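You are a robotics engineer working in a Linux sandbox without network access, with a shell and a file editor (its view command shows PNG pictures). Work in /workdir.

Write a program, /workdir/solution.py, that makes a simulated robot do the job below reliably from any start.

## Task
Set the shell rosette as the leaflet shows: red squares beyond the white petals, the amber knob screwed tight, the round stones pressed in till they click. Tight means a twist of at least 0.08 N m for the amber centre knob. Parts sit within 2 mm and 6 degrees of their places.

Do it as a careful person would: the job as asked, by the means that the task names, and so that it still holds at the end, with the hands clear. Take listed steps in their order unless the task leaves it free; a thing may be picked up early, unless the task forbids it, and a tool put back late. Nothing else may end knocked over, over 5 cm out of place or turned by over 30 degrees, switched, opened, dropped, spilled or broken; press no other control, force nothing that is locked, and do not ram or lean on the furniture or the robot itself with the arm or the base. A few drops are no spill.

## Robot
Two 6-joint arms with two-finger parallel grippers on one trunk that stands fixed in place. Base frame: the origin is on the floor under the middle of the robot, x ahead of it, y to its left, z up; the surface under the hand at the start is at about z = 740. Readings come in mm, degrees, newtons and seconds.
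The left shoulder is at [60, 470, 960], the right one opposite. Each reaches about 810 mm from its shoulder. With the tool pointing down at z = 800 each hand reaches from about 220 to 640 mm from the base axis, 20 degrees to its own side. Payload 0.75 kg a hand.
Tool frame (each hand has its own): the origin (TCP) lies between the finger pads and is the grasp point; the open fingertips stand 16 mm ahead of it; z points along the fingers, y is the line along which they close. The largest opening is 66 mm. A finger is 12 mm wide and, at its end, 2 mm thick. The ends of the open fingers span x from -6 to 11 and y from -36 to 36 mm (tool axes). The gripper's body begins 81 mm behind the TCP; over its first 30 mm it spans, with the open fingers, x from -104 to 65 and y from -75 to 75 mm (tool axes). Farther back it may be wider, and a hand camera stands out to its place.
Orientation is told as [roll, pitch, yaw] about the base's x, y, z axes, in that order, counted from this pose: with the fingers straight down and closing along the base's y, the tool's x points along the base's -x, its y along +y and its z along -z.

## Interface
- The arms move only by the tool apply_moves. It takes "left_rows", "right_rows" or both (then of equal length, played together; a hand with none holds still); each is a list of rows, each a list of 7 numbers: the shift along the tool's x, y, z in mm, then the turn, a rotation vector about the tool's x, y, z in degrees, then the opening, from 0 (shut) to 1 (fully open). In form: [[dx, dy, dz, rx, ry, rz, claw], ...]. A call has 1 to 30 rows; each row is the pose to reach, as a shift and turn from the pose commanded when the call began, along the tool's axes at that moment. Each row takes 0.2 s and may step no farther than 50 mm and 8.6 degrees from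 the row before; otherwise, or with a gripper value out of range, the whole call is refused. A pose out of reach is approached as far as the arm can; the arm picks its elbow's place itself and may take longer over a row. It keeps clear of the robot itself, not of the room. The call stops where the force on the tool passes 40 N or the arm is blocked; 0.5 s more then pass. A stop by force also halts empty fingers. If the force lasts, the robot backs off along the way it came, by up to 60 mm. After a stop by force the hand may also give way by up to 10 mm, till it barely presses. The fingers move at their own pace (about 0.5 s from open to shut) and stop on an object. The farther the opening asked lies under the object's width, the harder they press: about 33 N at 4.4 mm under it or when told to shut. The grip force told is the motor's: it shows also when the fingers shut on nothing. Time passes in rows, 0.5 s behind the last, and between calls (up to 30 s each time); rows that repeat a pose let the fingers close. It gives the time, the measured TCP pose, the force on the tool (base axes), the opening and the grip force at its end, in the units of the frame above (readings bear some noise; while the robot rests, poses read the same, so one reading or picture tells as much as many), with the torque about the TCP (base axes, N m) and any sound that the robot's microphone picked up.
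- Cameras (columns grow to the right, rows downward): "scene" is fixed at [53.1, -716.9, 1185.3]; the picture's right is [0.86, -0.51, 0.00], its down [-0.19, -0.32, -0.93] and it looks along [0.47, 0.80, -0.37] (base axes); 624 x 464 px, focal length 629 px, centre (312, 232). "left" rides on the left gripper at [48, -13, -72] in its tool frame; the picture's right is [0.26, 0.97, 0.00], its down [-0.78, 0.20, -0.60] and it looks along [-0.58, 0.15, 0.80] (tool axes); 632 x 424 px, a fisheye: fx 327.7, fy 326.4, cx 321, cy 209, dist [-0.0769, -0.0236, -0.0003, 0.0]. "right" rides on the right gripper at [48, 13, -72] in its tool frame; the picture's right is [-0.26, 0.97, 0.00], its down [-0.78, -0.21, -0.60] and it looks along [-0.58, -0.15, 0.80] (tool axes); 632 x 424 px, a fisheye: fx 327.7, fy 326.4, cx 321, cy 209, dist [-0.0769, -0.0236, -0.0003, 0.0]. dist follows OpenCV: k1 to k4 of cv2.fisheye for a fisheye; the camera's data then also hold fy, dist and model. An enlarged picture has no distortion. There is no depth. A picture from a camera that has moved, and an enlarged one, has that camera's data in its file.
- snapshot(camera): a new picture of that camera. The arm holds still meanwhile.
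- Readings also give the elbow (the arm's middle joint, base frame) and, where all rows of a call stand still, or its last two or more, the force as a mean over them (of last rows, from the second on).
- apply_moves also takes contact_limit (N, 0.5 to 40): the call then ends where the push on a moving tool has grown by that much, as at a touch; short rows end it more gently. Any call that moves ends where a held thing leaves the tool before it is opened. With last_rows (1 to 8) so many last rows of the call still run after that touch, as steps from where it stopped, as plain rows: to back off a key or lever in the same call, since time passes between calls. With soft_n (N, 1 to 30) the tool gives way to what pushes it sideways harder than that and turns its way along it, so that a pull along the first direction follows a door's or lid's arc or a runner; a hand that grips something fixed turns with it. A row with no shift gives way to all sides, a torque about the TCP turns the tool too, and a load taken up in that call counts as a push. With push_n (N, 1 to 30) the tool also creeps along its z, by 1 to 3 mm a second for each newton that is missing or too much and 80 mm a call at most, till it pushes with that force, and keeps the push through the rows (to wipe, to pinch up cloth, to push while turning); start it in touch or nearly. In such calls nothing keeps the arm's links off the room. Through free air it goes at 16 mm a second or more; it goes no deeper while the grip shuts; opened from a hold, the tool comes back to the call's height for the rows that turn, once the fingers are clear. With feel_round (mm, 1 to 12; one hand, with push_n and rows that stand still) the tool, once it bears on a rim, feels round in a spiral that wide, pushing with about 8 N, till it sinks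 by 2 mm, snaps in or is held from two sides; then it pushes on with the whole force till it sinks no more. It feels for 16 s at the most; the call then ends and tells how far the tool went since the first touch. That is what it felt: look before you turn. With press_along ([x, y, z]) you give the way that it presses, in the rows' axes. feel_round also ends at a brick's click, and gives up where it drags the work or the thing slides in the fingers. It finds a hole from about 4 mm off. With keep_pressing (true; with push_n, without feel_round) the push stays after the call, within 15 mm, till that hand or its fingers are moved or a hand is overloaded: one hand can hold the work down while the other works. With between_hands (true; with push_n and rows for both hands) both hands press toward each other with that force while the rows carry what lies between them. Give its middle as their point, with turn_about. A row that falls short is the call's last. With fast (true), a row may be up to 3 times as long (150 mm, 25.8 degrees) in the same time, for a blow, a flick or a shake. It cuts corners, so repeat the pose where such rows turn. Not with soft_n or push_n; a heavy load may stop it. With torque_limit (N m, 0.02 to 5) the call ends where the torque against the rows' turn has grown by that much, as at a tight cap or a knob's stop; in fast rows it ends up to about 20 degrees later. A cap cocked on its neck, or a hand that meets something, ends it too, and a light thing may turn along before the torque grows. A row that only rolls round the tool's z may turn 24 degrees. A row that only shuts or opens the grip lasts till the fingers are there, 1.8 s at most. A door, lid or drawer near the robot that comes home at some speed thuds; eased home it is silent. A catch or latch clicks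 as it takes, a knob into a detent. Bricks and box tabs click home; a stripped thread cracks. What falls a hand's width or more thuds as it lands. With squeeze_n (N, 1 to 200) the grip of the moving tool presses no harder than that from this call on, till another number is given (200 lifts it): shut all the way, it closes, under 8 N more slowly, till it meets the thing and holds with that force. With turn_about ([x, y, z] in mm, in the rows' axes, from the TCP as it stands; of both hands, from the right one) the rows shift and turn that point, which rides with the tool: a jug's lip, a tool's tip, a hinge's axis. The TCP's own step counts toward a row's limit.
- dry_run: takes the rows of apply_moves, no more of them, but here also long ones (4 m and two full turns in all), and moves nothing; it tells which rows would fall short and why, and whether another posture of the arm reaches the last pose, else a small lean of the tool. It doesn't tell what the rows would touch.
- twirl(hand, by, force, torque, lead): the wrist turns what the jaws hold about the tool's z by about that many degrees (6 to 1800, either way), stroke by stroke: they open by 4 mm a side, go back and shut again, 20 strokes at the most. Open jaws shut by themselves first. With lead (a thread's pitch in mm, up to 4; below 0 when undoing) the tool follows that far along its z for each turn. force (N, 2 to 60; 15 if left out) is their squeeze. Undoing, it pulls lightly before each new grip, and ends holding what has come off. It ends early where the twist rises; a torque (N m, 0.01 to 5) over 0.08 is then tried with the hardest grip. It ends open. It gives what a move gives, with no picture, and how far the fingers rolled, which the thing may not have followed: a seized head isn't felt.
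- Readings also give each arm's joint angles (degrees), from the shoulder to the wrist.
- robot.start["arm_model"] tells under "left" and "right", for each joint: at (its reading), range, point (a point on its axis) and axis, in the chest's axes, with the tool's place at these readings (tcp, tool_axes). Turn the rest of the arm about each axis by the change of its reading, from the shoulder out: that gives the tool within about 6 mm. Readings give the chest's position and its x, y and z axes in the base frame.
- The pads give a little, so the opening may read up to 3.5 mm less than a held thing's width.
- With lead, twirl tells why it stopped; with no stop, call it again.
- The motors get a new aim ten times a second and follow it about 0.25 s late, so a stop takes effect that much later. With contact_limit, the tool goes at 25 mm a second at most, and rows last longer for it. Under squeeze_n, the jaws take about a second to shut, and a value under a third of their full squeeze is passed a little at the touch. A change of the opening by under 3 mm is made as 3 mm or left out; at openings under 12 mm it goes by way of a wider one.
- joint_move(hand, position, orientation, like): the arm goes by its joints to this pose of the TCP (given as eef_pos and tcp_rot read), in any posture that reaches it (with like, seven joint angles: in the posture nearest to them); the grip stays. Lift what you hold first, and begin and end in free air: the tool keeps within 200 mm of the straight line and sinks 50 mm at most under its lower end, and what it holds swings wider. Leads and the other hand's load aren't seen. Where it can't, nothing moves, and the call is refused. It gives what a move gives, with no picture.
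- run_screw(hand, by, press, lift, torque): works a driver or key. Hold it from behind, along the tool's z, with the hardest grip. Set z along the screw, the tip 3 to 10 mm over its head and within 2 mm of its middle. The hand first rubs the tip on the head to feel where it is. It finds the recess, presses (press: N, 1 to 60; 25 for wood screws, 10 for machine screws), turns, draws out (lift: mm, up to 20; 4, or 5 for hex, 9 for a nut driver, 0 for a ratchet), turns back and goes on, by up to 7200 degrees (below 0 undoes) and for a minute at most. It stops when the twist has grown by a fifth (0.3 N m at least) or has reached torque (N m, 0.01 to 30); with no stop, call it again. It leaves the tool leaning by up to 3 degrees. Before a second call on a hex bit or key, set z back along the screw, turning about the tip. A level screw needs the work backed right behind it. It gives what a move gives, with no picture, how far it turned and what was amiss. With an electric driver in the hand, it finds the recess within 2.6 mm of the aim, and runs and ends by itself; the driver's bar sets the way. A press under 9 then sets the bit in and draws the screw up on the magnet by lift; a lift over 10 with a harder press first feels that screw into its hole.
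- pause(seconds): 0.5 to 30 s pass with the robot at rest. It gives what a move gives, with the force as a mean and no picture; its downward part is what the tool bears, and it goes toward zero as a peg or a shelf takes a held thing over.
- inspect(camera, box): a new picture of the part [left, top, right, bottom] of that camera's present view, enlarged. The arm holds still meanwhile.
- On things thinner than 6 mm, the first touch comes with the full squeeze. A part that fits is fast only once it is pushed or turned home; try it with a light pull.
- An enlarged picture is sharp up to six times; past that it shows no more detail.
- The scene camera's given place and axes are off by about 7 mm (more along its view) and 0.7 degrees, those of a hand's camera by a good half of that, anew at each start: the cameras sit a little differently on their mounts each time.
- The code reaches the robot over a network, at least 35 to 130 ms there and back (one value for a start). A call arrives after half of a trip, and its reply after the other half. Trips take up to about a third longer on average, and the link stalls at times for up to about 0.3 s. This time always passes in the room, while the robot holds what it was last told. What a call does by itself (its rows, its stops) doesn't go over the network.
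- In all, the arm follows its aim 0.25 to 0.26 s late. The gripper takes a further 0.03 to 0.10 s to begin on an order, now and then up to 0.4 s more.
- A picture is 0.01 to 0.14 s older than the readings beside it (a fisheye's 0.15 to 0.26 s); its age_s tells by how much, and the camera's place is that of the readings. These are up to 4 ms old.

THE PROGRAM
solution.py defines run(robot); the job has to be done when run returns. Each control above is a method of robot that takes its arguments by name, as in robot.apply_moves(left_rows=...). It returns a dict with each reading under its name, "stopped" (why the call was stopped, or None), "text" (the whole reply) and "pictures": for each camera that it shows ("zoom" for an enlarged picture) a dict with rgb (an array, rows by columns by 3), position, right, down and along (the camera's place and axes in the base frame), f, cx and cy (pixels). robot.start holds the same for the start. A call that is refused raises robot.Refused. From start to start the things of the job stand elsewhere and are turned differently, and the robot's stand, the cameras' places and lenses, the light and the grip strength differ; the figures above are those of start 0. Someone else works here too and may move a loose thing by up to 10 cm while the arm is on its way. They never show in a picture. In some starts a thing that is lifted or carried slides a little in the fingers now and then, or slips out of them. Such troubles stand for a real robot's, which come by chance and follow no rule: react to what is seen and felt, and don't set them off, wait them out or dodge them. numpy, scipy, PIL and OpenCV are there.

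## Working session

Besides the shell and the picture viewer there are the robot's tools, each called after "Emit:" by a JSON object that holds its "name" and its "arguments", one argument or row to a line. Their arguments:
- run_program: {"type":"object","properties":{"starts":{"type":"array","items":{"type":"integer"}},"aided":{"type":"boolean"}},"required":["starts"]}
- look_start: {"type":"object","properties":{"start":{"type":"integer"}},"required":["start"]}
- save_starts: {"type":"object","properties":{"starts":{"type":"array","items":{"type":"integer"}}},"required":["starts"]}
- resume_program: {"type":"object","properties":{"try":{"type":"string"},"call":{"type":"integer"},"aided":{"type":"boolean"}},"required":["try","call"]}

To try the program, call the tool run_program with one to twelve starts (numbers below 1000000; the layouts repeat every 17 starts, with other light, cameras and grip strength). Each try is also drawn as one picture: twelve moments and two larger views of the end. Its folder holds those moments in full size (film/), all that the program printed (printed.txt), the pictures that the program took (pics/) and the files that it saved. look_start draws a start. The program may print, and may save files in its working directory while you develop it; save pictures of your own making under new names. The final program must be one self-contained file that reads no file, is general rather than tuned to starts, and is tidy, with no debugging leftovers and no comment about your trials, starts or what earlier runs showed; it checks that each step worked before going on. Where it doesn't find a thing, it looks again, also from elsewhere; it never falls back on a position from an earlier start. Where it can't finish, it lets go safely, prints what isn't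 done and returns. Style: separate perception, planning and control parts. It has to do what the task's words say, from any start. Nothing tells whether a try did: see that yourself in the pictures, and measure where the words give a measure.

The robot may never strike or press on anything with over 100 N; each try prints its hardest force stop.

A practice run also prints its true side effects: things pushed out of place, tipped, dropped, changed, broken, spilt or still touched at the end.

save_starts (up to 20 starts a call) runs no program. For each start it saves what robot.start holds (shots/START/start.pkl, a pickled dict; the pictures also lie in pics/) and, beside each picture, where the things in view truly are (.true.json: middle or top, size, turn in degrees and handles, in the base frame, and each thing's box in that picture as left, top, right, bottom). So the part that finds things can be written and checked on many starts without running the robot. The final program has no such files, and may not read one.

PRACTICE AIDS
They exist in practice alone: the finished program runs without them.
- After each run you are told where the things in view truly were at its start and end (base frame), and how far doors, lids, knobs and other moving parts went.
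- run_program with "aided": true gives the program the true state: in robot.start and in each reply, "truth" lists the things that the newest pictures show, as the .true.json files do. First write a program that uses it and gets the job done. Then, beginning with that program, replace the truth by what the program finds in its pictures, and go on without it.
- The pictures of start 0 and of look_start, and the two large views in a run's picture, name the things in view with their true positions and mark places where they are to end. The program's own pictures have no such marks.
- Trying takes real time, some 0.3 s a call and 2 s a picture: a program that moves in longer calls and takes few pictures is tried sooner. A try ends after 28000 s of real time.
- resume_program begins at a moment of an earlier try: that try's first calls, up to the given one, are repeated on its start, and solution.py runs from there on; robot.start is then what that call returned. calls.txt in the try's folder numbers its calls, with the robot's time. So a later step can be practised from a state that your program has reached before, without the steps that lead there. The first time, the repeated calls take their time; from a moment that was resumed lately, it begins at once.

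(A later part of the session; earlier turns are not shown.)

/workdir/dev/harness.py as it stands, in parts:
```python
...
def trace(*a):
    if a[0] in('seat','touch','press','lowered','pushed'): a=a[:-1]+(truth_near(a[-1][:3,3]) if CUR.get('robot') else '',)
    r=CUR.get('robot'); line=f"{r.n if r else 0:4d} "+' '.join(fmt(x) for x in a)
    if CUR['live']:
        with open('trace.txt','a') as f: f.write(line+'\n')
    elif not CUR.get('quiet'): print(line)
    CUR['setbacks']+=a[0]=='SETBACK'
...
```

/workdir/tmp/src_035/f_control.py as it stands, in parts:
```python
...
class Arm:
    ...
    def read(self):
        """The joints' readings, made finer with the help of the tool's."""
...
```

```bash
cd /workdir && cat src/e_planning.py
```

```text
from d_parts import *
# ======================================================================================
# Planning: the bench, free room, routes and viewpoints
# ======================================================================================


class Part:
    """A part on the bench: roughly placed at first, with a full pose once it is measured."""

    def __init__(self, colour, place):
        self.colour, self.shape = colour, SHAPES[colour]
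        self.place, self.pose, self.seat = np.array(place), None, None
        self.held, self.fast, self.stranded = False, False, False
        self.tries, self.doubts, self.presses = 0, 0, 0

    def __str__(self):
        return f"the {self.colour} {self.shape.name}"

    def lies_at(self, pose):
        self.pose, self.place = pose, put(pose, self.shape.middle)


class Bench:
    """All that is known about the things on the table."""

    STAND_FRONT, STAND_TOP = 165.0, 845.0
    FIRST_LOOKS = frame(place=np.transpose(grid([520, 400], [0, 150, -150], [RIM_Z])))

    def __init__(self):
        """Till the bench is charted, the mat counts as endless, and all beyond the hands' reach as taken up."""
        self.plaque = self.FIRST_LOOKS[0]
        self.mat, self.mat_half = frame(place=MAT_Z * EZ), np.full(2, 1e3)
        self.leaflet, self.leaflet_half = frame(place=[630, 0, TABLE_Z]), 1e3
        self.charted, self.home = False, None
        self.parts, self.phantoms, self.lost = [], [], []

    def lose(self, part):
        """Strikes a part off the list, and notes where to look for it."""
        self.parts.remove(part)
        self.lost.append(part.place)

    def move_plaque(self, pose):
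        self.plaque = pose
        for part in self.parts:
            if part.seat is not None:
                part.lies_at(pose @ part.seat)

    def loose(self, *colours):
        """The known parts that aren't set yet, of the given colours or of any."""
        return [part for part in self.parts if part.seat is None and part.colour in (colours or SHAPES)]

    def free_seats(self, colour):
        taken = [part.seat[:3, 3] for part in self.parts if part.seat is not None]
        return [seat for seat in seats(colour) if all(norm(seat[:3, 3] - place) > 5 for place in taken)]

    def levels(self, place):
        """The heights that a part near this place may rest on."""
        edge, brim = self.off_mat(place), self.off_plaque(place)
        levels = {MAT_Z: edge < 20 and brim > -15, TABLE_Z: edge > -20, RIM_Z - RIM_HEIGHT: brim < 10}
        return [level for level, possible in levels.items() if possible]

    def floor(self, place):
        """The height up to which the settings' rims may hide a part near this place."""
        return (RIM_Z + 1.5) * (self.off_plaque(place) < -15)

    def off_mat(self, points):
        return (np.abs(put(inv(self.mat), points)[..., :2]) - self.mat_half).max(-1)

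    def off_plaque(self, points):
        return norm(points[..., :2] - self.plaque[:2, 3]) - PLAQUE_RADIUS

    def off_leaflet(self, points):
        local, slope = put(inv(self.leaflet), points), np.radians(LEAFLET_SLOPE)
        front = local[..., 2] * np.cos(slope) - local[..., 0] * np.sin(slope)
        return np.maximum(front, np.maximum(np.abs(local[..., 1]) - self.leaflet_half, local[..., 2] - LEAFLET_HEIGHT))

    def off_ground(self, points):
        """Distance of points from the table, the mat and the plaque."""
        z = points[..., 2]
        return np.minimum(z - TABLE_Z, np.minimum(np.maximum(z - MAT_Z, self.off_mat(points)),
                                                  np.maximum(z - RIM_Z, self.off_plaque(points))))

    def off_furniture(self, points):
        stand = np.maximum(points[..., 0] - self.STAND_FRONT, points[..., 2] - self.STAND_TOP)
        return np.minimum(stand, self.off_leaflet(points))

    def off_parts(self, points, but=None):
        """Distance of points from the parts; those well above them all count as far."""
        distance = np.full(points.shape[:-1], 999.0)
        low = points[..., 2] < RIM_Z + 70
        near, least = points[low], distance[low]
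        for part in self.parts:
            if part is not but and not part.held:
                rough = norm(near - part.place) - part.shape.radius
                close = rough < 10
                if part.pose is not None and close.any():
                    rough[close] = part.shape.distance(put(inv(part.pose), near[close]))
                least = np.minimum(least, rough)
        distance[low] = least
        return distance

    def room(self, tools, points, but=None, margins=0):
        """For each tool pose, how far the given points of the hand stay from everything."""
        placed = points @ np.swapaxes(tools[..., :3, :3], -1, -2) + tools[..., None, :3, 3]
        around = np.minimum(self.off_ground(placed), self.off_furniture(placed) - 8)
        return (np.minimum(around, self.off_parts(placed, but)) - margins).min(-1)


def tool_axes(yaw, tilt=0, lean=0):
    return about(2, yaw) @ DOWN @ about(1, tilt) @ about(0, lean)


def strain(arm, joints):
    """What a posture costs: it is endless out of reach, and grows near the limits."""
    slack = arm.kinematics.slack(joints)
    cost = 2 * np.exp(-slack / 4) + (joints[..., 3] / 70) ** 2 + (joints[..., 5] / 200) ** 2
    return np.where(slack > 0, cost + 2 * np.exp((12 - joints[..., 4]) / 8), np.inf)


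def route(bench, arm, goal, points, margin):
    """Joint places from where the arm is to the goal, raised wherever the hand needs more room."""
    start = arm.joints()
    count = int(np.clip(np.abs((goal - start) * [3, 3, 2, 1, 1, 0.6]).max() / 5, 2, 40)) + 1
    level = arm.pose_at(np.linspace(start, goal, count))
    room = bench.room(level, points)
    lifts = np.zeros(count)
    need = min(margin, max(room[0], room[-1]) + 0.5 * np.ptp(level[:, :3, 3], axis=0).max())
    for _ in range(30):
        tight = room < need - 0.5
        if not tight.any():
            break
        lifts[tight] += 6
        room[tight] = bench.room(shifted(level[tight], lifts[tight, None] * EZ), points)
    lifts = ndimage.maximum_filter1d(lifts, 3)
    path = arm.joints_for(shifted(level, lifts[:, None] * EZ), 14 + np.minimum(lifts, 14))
    return list(path[int(lifts[0] == 0):]) + [goal] * int(lifts[-1] > 0)


def viewpoints(bench, arm, target, distances, margin, least_steep):
    """Postures that put a target above the fingertips in the picture: joints, sight lines, costs."""
    yaw, tilt, lean, distance = grid(np.arange(-180, 180, 20), np.arange(-45, 31, 15), [-25, 0, 25], distances)
    axes, sight = tool_axes(yaw, tilt, lean), arm.eye[:3, :3] @ about(0, 16)[:, 2]
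    tools = frame(axes, target - (axes @ (arm.eye[:3, 3] + distance[:, None] * sight)[..., None])[..., 0])
    joints, lines = arm.joints_for(tools), axes @ sight
    costs = strain(arm, joints)
    good = (costs < 3) & (-lines[:, 2] > least_steep)
    good[good] = bench.room(tools[good], hand_points(FULL_GAP)) > margin
    travel = norm((joints - arm.joints()) * [1, 1, 1, 1, 1, 0.7])
    return joints[good], lines[good], (0.3 * costs + travel / 150)[good]


# ======================================================================================
# Planning: grasps, and chains of them that bring a part to a seat
# ======================================================================================


SPARE, KNOB_ASIDE, MAT_HOLD, STATION_REACH, PICK_REACH = 10.0, 1.0, 90.0, 578.0, 650.0


class Grasps:
    """The ways to hold one kind of part: tool poses in its frame, widths and costs.

    Seating grasps come from above and keep the fingertips over the rims. The others go all round
    the part; they serve to carry it about and to turn it over. For a part that lies askew, given
    its pose, there are rough grasps instead.
    """

    def __init__(self, shape, askew=None):
        if askew is None:
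            rows = [(0, pitch, True) for pitch in ([0] if shape is KNOB else range(-30, 31, 10))]
            rows += itertools.product([0, 90] if shape is PETAL else [0], range(-180, 180, 10), [False])
            table = [self.grasp(shape, *row, flip) for row in rows for flip in (0, 180)]
        else:
            rows = itertools.product(range(0, 360, 15), range(-30, 31, 15), (4, 1, -2))
            table = [self.rough_grasp(shape, askew, *row) for row in rows]
        self.tools, self.widths, self.costs, self.seating = (np.array(values) for values in zip(*table))

    @staticmethod
    def rough_grasp(shape, pose, yaw, tilt, depth):
        """A grasp with level fingers across a part that lies askew."""
        axes = pose[:3, :3].T @ tool_axes(yaw, tilt)
        extent = (shape.corners - shape.middle) @ axes[:, 1]
        spot = shape.middle + axes[:, 1] * (extent.max() + extent.min()) / 2 - depth * pose[2, :3]
        cost = np.ptp(extent) / 3 + (tilt / 30) ** 2 - depth / 4
        return frame(axes, spot - axes @ TIP), np.ceil(np.ptp(extent)), cost, False

    @staticmethod
    def grasp(shape, turn, pitch, seating, flip):
        axes = about(2, turn) @ about(1, pitch) @ about(2, flip) @ DOWN
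        extent = shape.corners @ axes[:, 1]
        touches = np.array([shape.corners[np.abs(extent - end) < 0.01].mean(0) for end in (extent.min(), extent.max())])
        anchor, spot = TIP.copy(), np.r_[touches.mean(0)[:2], shape.waist]
        if not seating:
            spot += axes[:, 2] * (0.28 * shape.waist + np.ptp(touches @ axes[:, 2]) / 2)
        elif shape is KNOB:
            anchor[0], spot[2] = KNOB_ASIDE, RIM_HEIGHT + 3
        else:
            aside = np.clip(-7 * axes[2, 0], -2.5, 2.5) * (shape is not SQUARE)
            anchor[0] += aside
            spot[2] = RIM_HEIGHT + 0.8 + (5 - abs(aside)) * abs(axes[2, 0])
        cost = (pitch / 28) ** 2 if seating else 0.3 + (turn > 0)
        return frame(axes, spot - axes @ anchor), round(np.ptp(extent), 1), cost, seating


GRASPS = {shape: Grasps(shape) for shape in (PETAL, ROUND, SQUARE, KNOB)}


def grasp_costs(bench, arm, part, tools, widths, least_room=0.8, most_lean=5):
    """What it costs to have the opened fingers round a part at these tool poses; endless if it can't be."""
    lean = np.degrees(np.arcsin(np.abs(tools[..., 2, 1])))
    costs, widths = np.full(lean.shape, np.inf), np.broadcast_to(widths, lean.shape)
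    good = (lean < most_lean) & (tools[..., 2, 2] < -0.67)
    costs[good] = strain(arm, arm.joints_for(tools[good])) + (lean[good] / 14) ** 2
    for width in np.unique(widths):
        good = (costs < 6) & (widths == width)
        points = hand_points(width + SPARE)
        room = bench.room(tools[good], points, part, 0.05 * (TIP[2] - points[:, 2]))
        costs[good] += np.where(room > least_room, 0.7 * np.exp(np.minimum(least_room - room, 0) / 1.5), np.inf)
    return np.where(costs < 6, costs, np.inf)


def centring(shape, grasp):
    """How far a part is off the middle between the fingers, which push it there as they close."""
    extent = put(inv(grasp), shape.corners)[:, 1]
    return (extent.max() + extent.min()) / 2


def knob_grip(bench, arm, roll):
    """The upright tool's pose for turning the knob on its stud, with the wrist at a given angle."""
    spot = bench.plaque[:3, 3] + (11 - RIM_HEIGHT) * EZ
    joints = arm.joints_for(frame(DOWN, spot + TIP[2] * EZ))
    axes = arm.pose_at(np.r_[joints[:5], roll])[:3, :3]
    return frame(axes, spot - axes @ [KNOB_ASIDE, 0, TIP[2]])


def free_spots(bench, arms, part, swept, count=24):
    """Well spread places on the mat where a part could be put down, off the plaque's coming way.

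    Those that all the given arms reach come first, and lie closer together.
    """
    x, y = grid(*(np.arange(24 - half, half - 23, 8) for half in bench.mat_half))
    spots = put(bench.mat, np.c_[x, y, 0 * x])
    room = np.minimum(bench.off_parts(spots + 8 * EZ, part), swept_distance(bench, swept, spots) - 8)
    room = np.minimum(room - part.shape.radius, bench.off_furniture(spots) - 70)
    shared = np.all([within_reach(arm, spots) for arm in arms], 0)
    worth = np.where(room > 8, np.minimum(room, 40) - spots[:, 0] / 25 + 30 * shared, -np.inf)
    chosen = []
    while len(chosen) < count and np.isfinite(worth.max()):
        chosen.append(spots[worth.argmax()])
        worth[norm(spots - chosen[-1]) < np.where(shared & (len(chosen) < 8), 28, 45)] = -np.inf
    return np.array(chosen).reshape(-1, 3)


def within_reach(arm, places):
    return norm((places - arm.kinematics.shoulder)[..., :2]) < PICK_REACH


def swept_distance(bench, shift, points):
    """Distance of points from all that the plaque passes over when it is shifted."""
    away = (points - bench.plaque[:3, 3])[..., :2]
    share = np.clip((away * shift[..., :2]).sum(-1) / (norm(shift) ** 2 + 1e-9), 0, 1)
    return norm(away - share[..., None] * shift[..., :2]) - PLAQUE_RADIUS


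def eased(shape, rest, grasp):
    """The tool's pose for putting a part down in one of its ways of resting, and what that costs.

    Where the hand would have to lie too low, the part is let go a little tipped and falls the rest.
    """
    tool = rest @ grasp
    tilt = np.degrees(np.arctan2(tool[2, 0], -tool[2, 2]))
    tipping = np.clip(tilt, -41, 34) - tilt
    if abs(tipping) > (22 if rest[2, 2] > 0.9 else 16):
        return tool, np.inf
    return shape.resting(rot(tipping * tool[:3, 1]) @ rest[:3, :3]) @ grasp, abs(tipping) / 25


class Move:
    """One pick and place: the arm, the tool's pose in the part's frame, and where the part goes."""

    def __init__(self, arm, part, grasp, width):
        self.arm, self.part, self.grasp, self.width = arm, part, grasp, width
        self.seat = self.drop = None


def plan_move(bench, arms, part, free_seats, swept=np.zeros(3), roughly=False):
    """The first move of the cheapest chain that brings a part to one of some seats, or None.

    The part may be put down on the mat on its way: to turn it over, or to pass it to the other
    hand. Without seats, it is only taken to a free spot.
    """
    shape = part.shape
    grasps = Grasps(shape, part.pose) if roughly else GRASPS[shape]
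    twins = shape.twins[:1] if roughly else shape.twins

    def costs(tools, spare=0, **limits):
        return np.array([grasp_costs(bench, arm, part, tools, grasps.widths + spare, **limits) for arm in arms])

    picks = costs((part.pose @ twins)[:, None] @ grasps.tools, most_lean=22) + grasps.costs
    if not np.isfinite(picks).any():
        return None
    ends = (np.reshape(free_seats, (-1, 1, 4, 4)) @ twins).reshape(-1, 4, 4)
    seatings = costs((bench.plaque @ ends)[:, None] @ grasps.tools, -4, least_room=-2)
    seatings[..., ~grasps.seating] = np.inf
    finish = held = seatings.min(1, initial=np.inf)
    if (picks.min(1) + finish).min() > 4.5:
        spots = free_spots(bench, arms, part, swept)
        spots = spots[norm(spots - part.place) > 30 * roughly]
        rests = shape.resting(part.pose[:3, :3])[None] if roughly else shape.rests
        yaws = np.arange(0, 360, 30)
        places = frame(about(2, yaws), spots[:, None, None])[..., None, :, :]
        easings = [[eased(shape, rest, grasp) for grasp in grasps.tools] for rest in rests]
        drop_tools, tippings = (np.array([[entry[k] for entry in row] for row in easings])[:, None] for k in (0, 1))
        drop_tools = places @ drop_tools
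        drops = costs(drop_tools) + tippings + norm(spots - part.place)[:, None, None, None] / 400
        if len(ends):
            repicks = np.where(tippings > 0, np.inf, drops) + grasps.costs + 3
            for _ in range(4):
                lying = (repicks + held[:, None, None, None]).min((0, -1))
                for shift in range(0, len(yaws), max(1, len(yaws) // shape.folds)):
                    lying[:, :2] = np.minimum(lying[:, :2], np.roll(lying[:, :2], shift, -1))
                totals = drops + lying[..., None]
                held = np.minimum(finish, totals.min((1, 2, 3), initial=np.inf))
        else:
            totals, held = drops, drops.min((1, 2, 3), initial=np.inf)
    chains = picks + held[:, None]
    hand, twin, way = np.unravel_index(chains.argmin(), chains.shape)
    if not np.isfinite(chains.min()):
        return None
    move = Move(arms[hand], part, twins[twin] @ grasps.tools[way], grasps.widths[way])
    if finish[hand, way] <= held[hand, way]:
        move.seat = ends[seatings[hand, :, way].argmin()] @ inv(twins[twin])
    else:
        options = totals[hand, ..., way]
        move.drop = drop_tools[..., way, :, :][np.unravel_index(options.argmin(), options.shape)]
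    return move


def plan_station(bench, arms, parts):
    """The shift of the plaque that brings it into one arm's easy reach for the given parts.

    Parts beyond that arm's reach have to be passed to it, which can't be done with stranded ones.
    """
    x, y = grid(np.arange(-200, 101, 8), np.arange(-280, 281, 8))
    shifts = np.c_[x, y, 0 * x]
    places, length = bench.plaque[:3, 3] + shifts, norm(shifts)
    costs = np.where(length > 0, 1.2 + length / 120, 0)
    for part in bench.parts:
        if part.seat is None:
            costs += 1.3 * (swept_distance(bench, shifts, part.place) < part.shape.radius + 4) * (length > 0)
    costs[(bench.off_mat(places) > -MAT_HOLD) & (length > 0)] = np.inf
    costs[(bench.off_leaflet(places) < PLAQUE_RADIUS + 25) & (length > 0)] = np.inf
    options = []
    for arm in arms:
        reach = norm((places - arm.kinematics.shoulder)[:, :2]) + 10 * (length > 0)
        passing = sum(1.3 * (not within_reach(arm, part.place))
                      + 20 * (part.stranded and part.place[1] * arm.side < 0) for part in parts)
        options.append(costs + passing + np.maximum(reach - STATION_REACH, 0))
    return shifts[np.min(options, 0).argmin()]


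def plan_drag(bench, arms, shift, knob):
    """The arm and the tool's pose for dragging the plaque by its knob, or else by its stud; or None."""
    heights, width = ([10, 13, 15], 28) if knob else ([2.5], 6)
    yaw, tilt, height = grid(np.arange(0, 360, 7.5), np.arange(-40, 41, 5), heights)
    axes = tool_axes(yaw, tilt)
    anchors = TIP + np.clip(-7 * axes[:, 2, :1], -2.5, 2.5) * EX
    tools = frame(axes, bench.plaque[:3, 3] + (height[:, None] - RIM_HEIGHT) * EZ - (axes @ anchors[..., None])[..., 0])
    costs, start = np.array([(tilt / 30) ** 2 + height / 10] * len(arms)), bench.plaque
    for share in (0, 0.5, 1):
        bench.move_plaque(shifted(start, share * shift))
        costs += [grasp_costs(bench, arm, knob, shifted(tools, share * shift), width - 3 * bool(knob),
                              0.5 if knob else -4.2) / 2 for arm in arms]
    bench.move_plaque(start)
    hand, best = np.unravel_index(costs.argmin(), costs.shape)
    return Move(arms[hand], knob, inv(start) @ tools[best], width) if np.isfinite(costs.min()) else None


def plan_touch(bench, arms, part, spot, stroke=np.zeros(3)):
    """The arm and the tool's pose that put the shut fingertips at a spot, with room for a stroke; or None."""
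    yaw, tilt = grid(np.arange(0, 360, 15), np.arange(-35, 36, 2.5))
    axes, points = tool_axes(yaw, tilt), hand_points(0)
    anchors = TIP + np.clip(-12 * axes[:, 2, :1], -4, 4) * EX
    tools = frame(axes, spot - (axes @ anchors[..., None])[..., 0])
    free = bench.room(shifted(tools, stroke), points, part) > 2
    if stroke.any():
        free &= bench.room(tools, points) > 2
    costs = []
    for arm in arms:
        joints = arm.joints_for(tools)
        effort = np.maximum(strain(arm, joints), strain(arm, arm.joints_for(shifted(tools, stroke))))
        costs.append(np.where(free, effort + (tilt / 14) ** 2 + norm(joints - arm.joints()) / 150, np.inf))
    hand, best = np.unravel_index(np.argmin(costs), np.shape(costs))
    return Move(arms[hand], part, inv(part.pose) @ tools[best], 0) if np.isfinite(np.min(costs)) else None


def plan_topple(bench, arms, part):
    """The touch, and the stroke, that tip a stone from its side onto its sole; the touch may be None."""
    shape, forward = part.shape, unit(part.pose[:3, 2] * [-1, -1, 0])
    heights = put(part.pose, shape.corners)[:, 2]
    landing, stroke = part.place + 17 * forward, (shape.height + 10) * forward
    room = min(bench.off_parts(landing[None], part)[0], bench.off_plaque(landing)) - shape.radius
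    if room < 0 or abs(heights.min() - MAT_Z) > 4 or bench.off_mat(landing) > -14:
        return None, stroke
    spot = np.r_[(put(part.pose, [-3 * (shape is PETAL), 0, 0]) - stroke)[:2], MAT_Z + 0.7 * np.ptp(heights)]
    return plan_touch(bench, arms, part, spot, stroke), stroke


def plan_drop(bench, move):
    """The tool's pose for putting a held part down on a free spot, as level as it is now; or None."""
    arm, part = move.arm, move.part
    spots = free_spots(bench, [arm], part, np.zeros(3))
    lying = part.shape.resting((arm.pose() @ inv(move.grasp))[:3, :3])
    tools = frame(about(2, np.arange(0, 360, 15)), spots[:, None]) @ lying @ move.grasp
    costs = grasp_costs(bench, arm, part, tools, move.width, -3, 30) + norm(tools[..., :3, 3] - arm.pose()[:3, 3]) / 200
    return tools[np.unravel_index(costs.argmin(), costs.shape)] if np.isfinite(costs).any() else None
```

```bash
cd /workdir && cat dev/ctx.sh; bash dev/ctx.sh 036_start43 895 935 2>&1 | cut -c1-220 | head -60; ls runs | tail -14; cat dev/t11.py
```

```text
#!/bin/bash
# ctx.sh RUN lo hi
awk -v lo=$2 -v hi=$3 '$1>=lo && $1<=hi' /workdir/runs/$1/trace.txt | grep -v -E " (settled|plaque) " | cut -c1-${4:-120}
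 895 shut 26.40 28 [0.2 -0.4 1.3]
 898 dragged [-0.2 -0.6 1.3] 26.40 [11.7 -11.9 1.7]
 905 seat teal [-0.1 -0.1 -0.0 0.1 -0.0 -0.0] 0.53 TRUE z 777 tilt 0
 907 seat teal [-0.3 0.0 1.1 0.0 -0.2 -0.0] 0.20 TRUE z 777 tilt 0
 907 SETBACK the teal round stone doesn't sit in its setting
 909 ==== teal [495.1 95.4 776.7] 1 1
 911 measure teal 1 0.89 0.29 [495.4 95.8 770.1] [0.0 -0.0 1.0] 0.00
 911 plan left True tilt 10.00 10.00
 913 pick refit [-0.9 0.1 -0.0 -0.0 -0.0 -0.0] 0.88
 916 shut 19.20 20.90 [0.5 -0.4 1.1]
 919 in hand [0.3 -0.1 -0.9 -0.0 -0.3 0.0] 0.65
 921 !! None stopped in row 6 (left hand): the held thing left the tool; the commanded pose is now the 
 924 sync False [0.0 -1.4 -1.0 -0.0 0.5 -0.1]
 927 in hand [-0.5 0.0 -0.0 0.0 -0.0 -0.0] -0.11
 929 down [-0.9 0.1 -2.2]
 934 station [-32.0 24.0 0.0]
 934 ==== drag [-32.0 24.0 0.0] left 10.00
035_start44
035_start45
036_start37
036_start41
036_start43
036_start46
036_start47
036_start48
036_start49
036_start50
036_start51
036_start52
036_start53
036_start54
from harness import *
globals().update({k:v for k,v in M.items() if not k.startswith('__')})
offline(); ims=[]
for spec in sys.argv[1:]:
    run,ns=spec.split(':')
    for n in map(int,ns.split(',')):
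        a,k=case(run,'refit_part',n); v=a[0]; sh=SHAPES[a[1]]; pose,share=refit_part(*a,**k); im=bgr(v); print(n,share,offset(a[2],pose))
        Z=600/(2*(sh.radius+14)*v.focal/norm(v.pose[:3,3]-pose[:3,3])); c=v.project(put(pose,sh.middle))
        im=cv2.warpAffine(im,np.array([[Z,0,300-c[0]*Z],[0,Z,340-c[1]*Z]]),(600,600),flags=cv2.INTER_CUBIC); T=lambda p:(p-c)*Z+[300,340]
        im=np.clip(im*1.4,0,255).astype(np.uint8)
        for p in T(silhouette(v,put(pose,sh.corners),60)[1]): cv2.circle(im,tuple(p.round().astype(int)),1,(0,0,255),-1)
        if os.path.exists(f'{folder(run)}/cases/trace_plaque_{n}_0.pkl'):
            b,k=case(run,'trace_plaque',n); local=trace_plaque(*b,**k)
            if local is not None:
                for p in T(v.pixels(put(local,RIM))): cv2.circle(im,tuple(p.round().astype(int)),1,(0,255,0),-1)
        ims.append(im)
while len(ims)%2: ims.append(0*ims[0])
cv2.imwrite('tmp/a.png',np.vstack([np.hstack(ims[i:i+2]) for i in range(0,len(ims),2)]))
```

```bash
cd /workdir && cat src/b_models.py; cat dev/t28.py
```

```text
from a_geometry import *
# ======================================================================================
# The kit: shapes of the plaque and of the parts
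# ======================================================================================

TABLE_Z, MAT_Z, RIM_Z = 740.0, 750.0, 775.0
RIM_HEIGHT, STUD_HEIGHT, PLAQUE_RADIUS, KNOB_WIDTH = 5.0, 9.0, 105.0, 27.84
LEAFLET_HALF, LEAFLET_HEIGHT, LEAFLET_SLOPE = 210.0, 280.0, 70.0
ROUND_ORBIT, SQUARE_ORBIT = 76.0, 82.0
PETAL_RIM = [18.229, 43.967, 4.489, -1.246, -0.202, 0.361, -0.084, -0.075, 0.095, -0.012,
             -0.034, 0.027, -0.007, -0.015]


def supported(support, phi):
    """Points and normals of a convex outline in given directions, from its support function's series."""
    order = np.arange(len(support))
    normals = np.c_[np.cos(phi), np.sin(phi), 0 * phi]
    reach = np.cos(np.outer(phi, order)) @ support
    slide = -(np.sin(np.outer(phi, order)) * order) @ support
    return normals * reach[:, None] + np.cross(EZ, normals) * slide[:, None], normals


def outline(support, count):
    """The same at evenly spaced places."""
    phi = np.linspace(0, 2 * np.pi, 361)
    length = np.r_[0, np.cumsum(norm(np.diff(supported(support, phi)[0], axis=0)))]
    return supported(support, np.interp(np.linspace(0, length[-1], count, endpoint=False), length, phi))


def rim_edges():
    """Points and normals on the outer top edges of the 18 settings, in the plaque's frame."""
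    normals = np.repeat(about(2, 45 + 90 * np.arange(4))[..., 0], 6, 0)
    along = np.tile(np.linspace(-7.5, 7.5, 6), 4)[:, None] * np.cross(EZ, normals)
    shapes = [(30, *outline([12.96, ROUND_ORBIT], 28)), (0, *outline(PETAL_RIM, 40)),
              (0, SQUARE_ORBIT * EX + 11.49 * normals + along, normals)]
    turned = [[values @ about(2, first + 60 * k).T for values in shape]
              for first, *shape in shapes for k in range(6)]
    return [np.vstack(values) for values in zip(*turned)]


RIM, RIM_NORMALS = rim_edges()


def lofted(ring, layers, middle=0.0):
    """Corners of a body made of copies of one ring; a layer is a height, an inset and a scale."""
    points, normals = ring
    return np.vstack([(points - inset * normals - middle * EX) * scale + [middle, 0, height]
                      for height, inset, scale in layers])


def domed(bevel, wall, top, fullness, cap=1.0):
    """Layers of a bevelled wall with a dome on it."""
    dome = np.radians([8, 22, 38, 54, 70, 85])
    return [(0, bevel, 1), (bevel, 0, 1), (wall, 0, 1),
            *zip(wall + (top - wall) * np.sin(dome), 0 * dome, cap * np.cos(dome) ** fullness)]


def square_ring(half, corner):
    normals = about(2, np.add.outer(90 * np.arange(4), [0, 30, 60, 90]).ravel())[..., 0]
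    centres = np.repeat(about(2, 45 + 90 * np.arange(4))[..., 0], 4, 0) * (half - corner) * 2 ** 0.5
    return centres + corner * normals, normals


def petal_ring():
    phi = np.r_[np.arange(0, 91, 11.25), np.arange(96.5, 123, 6.5), 132, 146, 162]
    return supported(np.r_[PETAL_RIM[0] - 2.55, 0, PETAL_RIM[2:]], np.radians(np.r_[phi, 180, -phi[:0:-1]]))


class Shape:
    """A kind of part: a convex body standing on the origin, its symmetry and the ways it can rest."""

    def __init__(self, name, corners, folds, waist, flanks):
        self.name, self.corners, self.folds, self.waist = name, corners, folds, waist
        self.height = corners[:, 2].max()
        self.middle = np.array([0, 0, 0.45 * self.height])
        self.radius = norm(corners - self.middle).max()
        turn, slope = grid(np.arange(0, 360, 15), [-30, 0, 30, 60])
        self.normals = np.vstack([(about(2, turn) @ about(1, -slope))[..., 0], EZ, -EZ])
        self.levels = (self.normals @ corners.T).max(1)
        self.twins = frame(about(2, np.arange(folds) * 360 / folds))
        self.rests = np.array([self.resting(axes) for axes in
                               [np.eye(3), about(1, 180), *about(1, 90) @ about(2, -np.array(flanks))]])

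    def resting(self, axes):
        """The pose with these axes that touches the level of the origin, with its middle above it."""
        return frame(axes, np.r_[-(axes @ self.middle)[:2], -(self.corners @ axes[2]).min()])

    def distance(self, points):
        """About how far points in the part's frame lie outside it."""
        return (points @ self.normals.T - self.levels).max(-1)

    def lean(self, pose):
        """By how much a pose leans against the nearest way of resting."""
        ups = self.rests[:, 2, :3] @ self.twins[:, :3, :3]
        return angle_between(ups, pose[2, :3]).min()

    def upheld(self, pose):
        """The pose of a round part turned about its own axis till its y is level; others unchanged."""
        return pose @ frame(about(2, heading(pose[2, :3]))) if self.folds > 4 else pose

    def apart(self, pose, other):
        """How far the part's surface lies apart in two poses."""
        return self.distance(put(inv(pose) @ other, self.corners)).max()


STONE = domed(1.2, 10.7, 15, 0.7)
PETAL = Shape("petal", lofted(petal_ring(), STONE, -1), 1, 6.5, [-93, 93, -108.5, 108.5])
ROUND = Shape("round stone", lofted(outline([10.47], 32), STONE), 24, 6.5, [0])
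SQUARE = Shape("square", lofted(square_ring(8.95, 2), STONE), 4, 6.5, [0])
KNOB = Shape("knob", lofted(outline([KNOB_WIDTH / 2], 32), domed(1.8, 19.3, 29.2, 1, 0.915)), 24, 11, [0])
SHAPES = {"amber": KNOB, "white": PETAL, "pink": PETAL, "teal": ROUND, "red": SQUARE, "blue": SQUARE}


def seats(colour):
    """Poses in the plaque's frame that the parts of one colour are to end in."""
    shape = SHAPES[colour]
    orbit = {PETAL: PETAL_RIM[1], ROUND: ROUND_ORBIT, SQUARE: SQUARE_ORBIT, KNOB: 0}[shape]
    turns = {"amber": [0], "white": [0, 120, 240], "pink": [60, 180, 300], "teal": range(30, 360, 60),
             "red": [0, 120, 240], "blue": [60, 180, 300]}[colour]
    return frame(about(2, np.array(turns))) @ frame(about(2, 45 * (shape is SQUARE)), [orbit, 0, -RIM_HEIGHT])


def section(z, x_low, x_high, y_low, y_high):
    return np.array([[x, y, z] for x in (x_low, x_high) for y in (y_low, y_high)], float)


FULL_GAP, TIP = 66.0, np.array([3.5, 0, 16])
# One finger in the tool's frame, with y counted outward from half the opening.
FINGER_END = np.vstack([section(16, -1.46, 8.46, -0.16, 1.82), section(-20, -15.3, 17.4, 3.86, 3.86),
                        section(-20, -12, 14.9, 19.3, 19.3)])
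FINGER_PIECES = [np.vstack([section(16.3, -1.9, 8.9, -0.5, 2.3), section(-28, -19, 20, 4.4, 24)]),
                 np.vstack([section(-28, -19, 20, 4.4, 24), section(-48, -25, 25, 5, 38)]),
                 np.vstack([section(-48, -25, 25, 5, 38), section(-72, -25, 25, 5, 38)])]
FINGER_POINTS = np.array([[np.interp(z, [-48, 16], x), np.interp(z, [-48, 16], y), z]
                          for z in (16, 11, 4, -6, -22, -48)
                          for x in ([-25, -1.5], [0, 3.5], [25, 8.5]) for y in ([6, -0.2], [35, 1.9])])
HAND_POINTS = np.vstack([np.transpose(grid([-30, 35], [-75, -38, 0, 38, 75], [-81])),
                         np.transpose(grid([38, 66], [-28, 0, 28], [-60, -90])),
                         np.transpose(grid([-104, -70], [-25, 0, 25], [-81])),
                         np.transpose(grid([-115, 45], [-35, 35], [-125])),
                         np.transpose(grid([-40, 40], [-40, 40], [-210]))])


def hand_points(gap):
    """Points all over the hand, in the tool's frame; those of the fingers come first."""
    finger = FINGER_POINTS + EY * gap / 2
    return np.vstack([finger, finger * [1, -1, 1], HAND_POINTS])
"""regression set for locate_part: fits with several height stiffnesses, and the truth"""
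from harness import *
from multiprocessing import Pool
globals().update({k:v for k,v in M.items() if not k.startswith('__')})
offline(); cv2.setNumThreads(1)
def one(job):
    run,n,t=job
    (views,colour,place,levels,floor),_=case(run,'locate_part',n); shape=SHAPES[colour]
    planes=patch_planes(views,colour,place,35); out=[]
    if planes is None or floor: return None
    for level,(way,rest) in itertools.product(levels,enumerate(shape.rests)):
        turns=np.arange(0,360/shape.folds if way<2 else 360,30 if shape is SQUARE and way<2 else 45)
        for pose,share in best_fits(views,planes,shape,colour,frame(about(2,turns),np.r_[place[:2],level])@rest,RESTING,3,floor):
            if share<0.3: continue
            z0=level+rest[2,3]; prior=pose.copy(); prior[2,3]=z0; more=[]
            for k in (0.05,0.01):
                p2,s2=fit_edges(views,shape.corners,colour,pose,(prior,np.diag([0,0,k,4,4,0])),(1.0,0.7,0.7),floor); more.append((s2,p2[2,3]-z0,np.mean([sole_evidence(v,shape,p2) for v in views])))
            out.append(dict(level=level,way=way,up=pose[2,:3],share=share,dz=pose[2,3]-z0,sole=np.mean([sole_evidence(v,shape,pose) for v in views]),more=more))
    return dict(run=run,n=n,colour=colour,views=len(views),truth=t,fits=out,place=place,arm=views[0].pose[:3,3])
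if __name__=='__main__':
    jobs=[]
    for d in sorted(glob.glob('runs/029_*')+glob.glob('runs/036_*')):
        run=d[5:]; L=pickle.load(open(d+'/log.pkl','rb'))[0]
        for n,i in cases(run,'locate_part'):
            (views,colour,place,levels,floor),_=case(run,'locate_part',n)
            T=[t for t in L[n][2].get('truth') or [] if colour in t['name'] and norm(np.array(t['centre'][:2])-place[:2])<22]
            jobs.append((run,n,T[0] if len(T)==1 else None))
    print(len(jobs))
    with Pool(2) as p: R=[r for r in p.map(one,jobs,4) if r]
    pickle.dump(R,open('tmp/locate.pkl','wb'))
```

```bash
cd /workdir && grep -h -A6 "plan topple" runs/0{29,36}_*/trace.txt | grep -E "topple from|topple to" | wc -l; python3 - <<'E'
import glob,re
for f in sorted(glob.glob('runs/029_*/trace.txt')+glob.glob('runs/036_*/trace.txt')):
    L=open(f).read().split('\n')
    for i,l in enumerate(L):
        if 'plan topple' in l:
            col=[x for x in L[:i] if '====' in x][-1].split()[2]
            nxt=[x for x in L[i+1:] if f' measure {col}' in x][:1]
            to=[x for x in L[i+1:i+12] if 'topple to' in x or 'SETBACK' in x]
            print(f.split('/')[1],col,l.strip(),'|',to[0].strip()[:50] if to else '', '|',nxt[0].strip()[:100] if nxt else '')
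E
```

```text
96
029_start17 teal 583 plan topple right 0.00 | 590 topple to [-0.2 0.1 -1.2] | 593 measure teal 1 0.93 0.51 [346.3 -70.6 749.6] [0.0 -0.0 1.0] 0.00
029_start20 teal 601 plan topple left 0.00 | 607 topple to [-0.6 -2.5 -0.6] | 610 measure teal 1 0.93 0.42 [357.6 70.1 749.9] [0.0 0.0 1.0] 0.00
029_start23 teal 543 plan topple left 0.00 | 549 topple to [-0.2 -1.1 -0.8] | 552 measure teal 1 0.86 0.80 [331.1 32.2 760.8] [1.0 0.0 -0.0] 0.00
029_start23 teal 552 plan topple left 0.00 | 558 topple to [-0.2 -0.7 -1.4] | 561 measure teal 1 0.83 0.77 [349.0 38.5 761.0] [1.0 0.0 -0.0] 0.01
029_start23 teal 561 plan topple left 0.00 | 567 topple to [-1.2 -0.9 -0.6] | 570 measure teal 1 0.59 0.39 [312.0 199.5 760.8] [1.0 0.0 0.0] 2.09
029_start23 teal 570 plan topple left 0.00 | 576 topple to [-0.5 0.1 0.2] | 579 measure teal 1 0.94 0.46 [317.1 212.8 749.9] [0.0 -0.0 1.0] 0.00
029_start23 teal 621 plan topple left 0.00 | 627 topple to [1.2 0.8 1.2] | 630 measure teal 1 0.93 0.30 [375.1 35.3 750.2] [0.0 0.0 1.0] 0.00
029_start26 white 368 plan topple left 0.00 | 374 topple to [0.3 0.1 1.0] | 377 measure white 1 0.79 0.34 [368.7 286.5 761.2] [0.3 0.9 0.0] 0.07
029_start26 white 377 plan topple left 0.00 | 383 topple to [0.6 -0.3 1.2] | 386 measure white 1 0.78 0.31 [355.4 285.3 761.0] [0.3 0.9 -0.0] 0.05
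029_start26 white 386 plan topple left 0.00 | 392 topple to [0.3 0.5 -0.2] | 395 measure white 1 0.85 0.15 [343.9 282.6 750.8] [-0.0 0.0 1.0] 0.03
029_start31 red 743 plan topple right 2.50 | 749 topple to [-0.5 -1.3 -1.1] | 752 measure red 1 0.84 0.59 [468.2 -170.8 759.0] [-1.0 0.0 0.0] 0.00
029_start31 red 752 plan topple right 0.00 | 759 topple to [0.1 -0.1 1.2] | 762 measure red 1 0.80 0.53 [452.7 -164.7 759.1] [-1.0 -0.0 -0.0] 0.01
029_start31 red 762 plan topple right 0.00 | 768 topple to [1.0 0.7 0.8] | 771 measure red 1 0.88 0.60 [439.7 -151.6 759.0] [-1.0 0.0 -0.0] 0.01
036_start37 teal 616 plan topple left 2.50 | 622 topple to [-1.0 0.2 -0.8] | 625 measure teal 1 0.95 0.69 [363.4 26.2 760.5] [1.0 0.0 0.0] 0.02
036_start37 teal 625 plan topple left 0.00 | 631 topple to [-0.3 -0.6 -0.4] | 634 measure teal 1 0.63 0.39 [378.6 21.5 760.3] [1.0 0.0 0.0] 0.05
036_start37 teal 634 plan topple left 0.00 | 640 topple to [0.2 1.3 -0.9] | 643 measure teal 1 0.93 0.78 [395.1 22.9 760.6] [1.0 0.0 0.0] 0.01
036_start41 pink 529 plan topple left 0.00 | 535 topple to [-0.2 -0.3 -0.8] | 538 measure pink 1 0.91 0.16 [474.9 337.4 765.3] [-0.0 0.0 -1.0] 0.01
036_start41 pink 571 plan topple left 0.00 | 578 topple to [-0.9 -0.3 0.7] | 581 measure pink 1 0.81 0.45 [507.4 309.1 761.7] [0.1 -1.0 0.0] 0.04
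036_start41 pink 581 plan topple left 0.00 | 587 topple to [1.2 0.9 1.2] | 590 measure pink 1 0.84 0.32 [507.6 324.6 761.5] [0.1 -1.0 -0.0] 0.05
036_start41 pink 590 plan topple left 0.00 | 596 topple to [-0.2 -0.2 0.7] | 599 measure pink 1 0.91 0.15 [506.7 335.8 765.3] [-0.0 0.0 -1.0] 0.01
036_start41 pink 619 plan topple left 0.00 | 625 topple to [1.7 0.8 2.4] | 628 measure pink 1 0.75 0.22 [492.5 326.2 761.1] [0.3 0.9 -0.0] 0.06
036_start41 pink 628 plan topple left 0.00 | 634 topple to [1.2 0.7 1.8] | 637 measure pink 1 0.78 0.27 [484.5 315.9 761.4] [0.3 0.9 0.0] 0.06
036_start41 pink 637 plan topple left 0.00 | 643 topple to [0.5 1.1 -0.1] | 646 measure pink 1 0.87 0.26 [479.5 307.1 750.8] [0.0 0.0 1.0] 0.01
036_start43 white 357 plan topple left 0.00 | 363 topple to [0.6 0.3 0.5] | 366 measure white 1 0.85 0.43 [369.0 286.3 761.3] [0.3 0.9 0.0] 0.07
036_start43 white 366 plan topple left 0.00 | 372 topple to [0.7 -0.6 0.2] | 375 measure white 1 0.74 0.28 [355.2 285.9 761.1] [0.3 0.9 -0.0] 0.08
036_start43 white 375 plan topple left 0.00 | 381 topple to [0.0 -0.4 -0.3] | 384 measure white 1 0.81 0.33 [340.0 281.8 761.0] [0.3 0.9 0.0] 0.05
036_start43 white 386 plan topple left 0.00 | 392 topple to [-0.7 0.7 -0.4] | 395 measure white 1 0.79 0.19 [326.2 277.1 750.8] [0.0 0.0 1.0] 0.01
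036_start43 blue 1076 plan topple left 2.50 | 1082 topple to [-1.4 -1.2 0.0] | 1085 measure blue 1 0.92 0.58 [310.3 -38.7 759.2] [-1.0 0.0 0.0] 0.02
036_start43 blue 1104 plan topple right 0.00 | 1111 topple to [-0.1 2.9 2.0] | 1114 measure blue 1 0.90 0.61 [331.2 -131.1 759.0] [-1.0 -0.0 -0.0] 0.01
036_start43 blue 1114 plan topple right 0.00 | 1120 topple to [0.4 -0.4 0.3] | 1123 measure blue 1 0.87 0.27 [347.9 -128.9 759.5] [-1.0 -0.0 0.0] 0.02
036_start43 blue 1227 plan topple right 0.00 | 1233 topple to [0.5 -0.6 -0.5] | 1236 measure blue 1 0.94 0.66 [375.7 -127.1 759.1] [-1.0 -0.0 0.0] 0.02
036_start43 blue 1236 plan topple right 0.00 | 1242 topple to [-0.5 -0.3 0.2] | 1245 measure blue 1 0.86 0.76 [379.7 -110.1 759.4] [-1.0 -0.0 -0.0] 0.02
036_start43 blue 1245 plan topple right 0.00 | 1251 topple to [-1.1 -0.2 -1.0] | 1254 measure blue 1 0.88 0.60 [381.5 -91.4 759.2] [-1.0 -0.0 0.0] 0.02
036_start43 white 1457 plan topple left 0.00 | 1463 topple to [-0.1 0.3 -0.8] | 1466 measure white 1 0.82 0.13 [299.2 105.7 750.7] [-0.0 -0.0 1.0] 0.02
036_start48 red 731 plan topple right 0.00 | 737 topple to [-1.1 -0.5 -1.3] | 740 measure red 1 0.85 0.55 [468.2 -166.8 759.3] [-1.0 -0.0 0.0] 0.03
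036_start48 red 740 plan topple right 0.00 | 746 topple to [-0.0 0.4 0.9] | 749 measure red 1 0.93 0.24 [458.4 -159.6 750.2] [0.0 -0.0 1.0] 0.01
036_start50 white 409 plan topple left 0.00 | 416 topple to [0.6 0.7 1.0] | 419 measure white 1 0.72 0.16 [447.0 278.9 761.6] [0.1 -1.0 0.0] 0.05
036_start50 white 419 plan topple left 0.00 | 425 topple to [-2.0 -0.4 -1.1] | 428 measure white 1 0.67 0.02 [455.5 292.8 761.7] [0.1 -1.0 0.0] 0.06
036_start50 white 464 plan topple left 0.00 | 470 topple to [0.5 -0.6 1.4] | 473 measure white 1 0.72 0.19 [360.6 281.9 762.1] [0.1 -1.0 -0.0] 0.03
036_start50 white 473 plan topple left 0.00 | 479 topple to [-0.3 -0.5 -0.1] | 482 measure white 1 0.90 0.19 [365.2 293.5 765.4] [-0.0 0.0 -1.0] 0.01
036_start50 white 517 plan topple left 0.00 | 523 topple to [-0.2 -1.4 0.2] | 526 measure white 1 0.88 0.43 [357.1 271.9 761.5] [0.1 1.0 0.0] 0.01
036_start50 white 526 plan topple left 0.00 | 532 topple to [-0.3 0.5 -0.4] | 535 measure white 1 0.87 0.32 [343.5 257.0 761.6] [0.1 1.0 -0.0] 0.02
036_start50 white 573 plan topple left 0.00 | 579 topple to [-0.3 -1.5 1.2] | 582 measure white 1 0.88 0.57 [351.0 206.3 761.5] [0.1 1.0 -0.0] 0.05
036_start51 teal 566 plan topple right 0.00 | 572 topple to [-1.2 0.6 -0.5] | 579 measure teal 1 0.72 0.20 [340.7 196.1 749.9] [0.0 0.0 1.0] 0.00
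036_start51 teal 611 plan topple right 0.00 | 618 topple to [-0.1 0.7 0.1] | 621 measure teal 1 0.93 0.78 [360.7 -71.7 760.3] [1.0 0.0 -0.0] 0.00
036_start51 teal 621 plan topple right 0.00 | 628 topple to [0.2 0.1 0.0] | 631 measure teal 1 0.70 0.47 [375.3 -79.3 760.3] [1.0 0.0 -0.0] 0.00
036_start54 teal 591 plan topple left 0.00 | 597 topple to [0.8 -3.4 0.5] | 600 measure teal 1 0.81 0.59 [361.4 73.7 760.8] [1.0 -0.0 0.0] 0.03
036_start54 teal 600 plan topple left 0.00 | 606 topple to [-0.2 -2.2 1.1] | 609 measure teal 1 0.86 0.63 [372.4 82.6 760.8] [1.0 -0.0 0.0] 0.02
```

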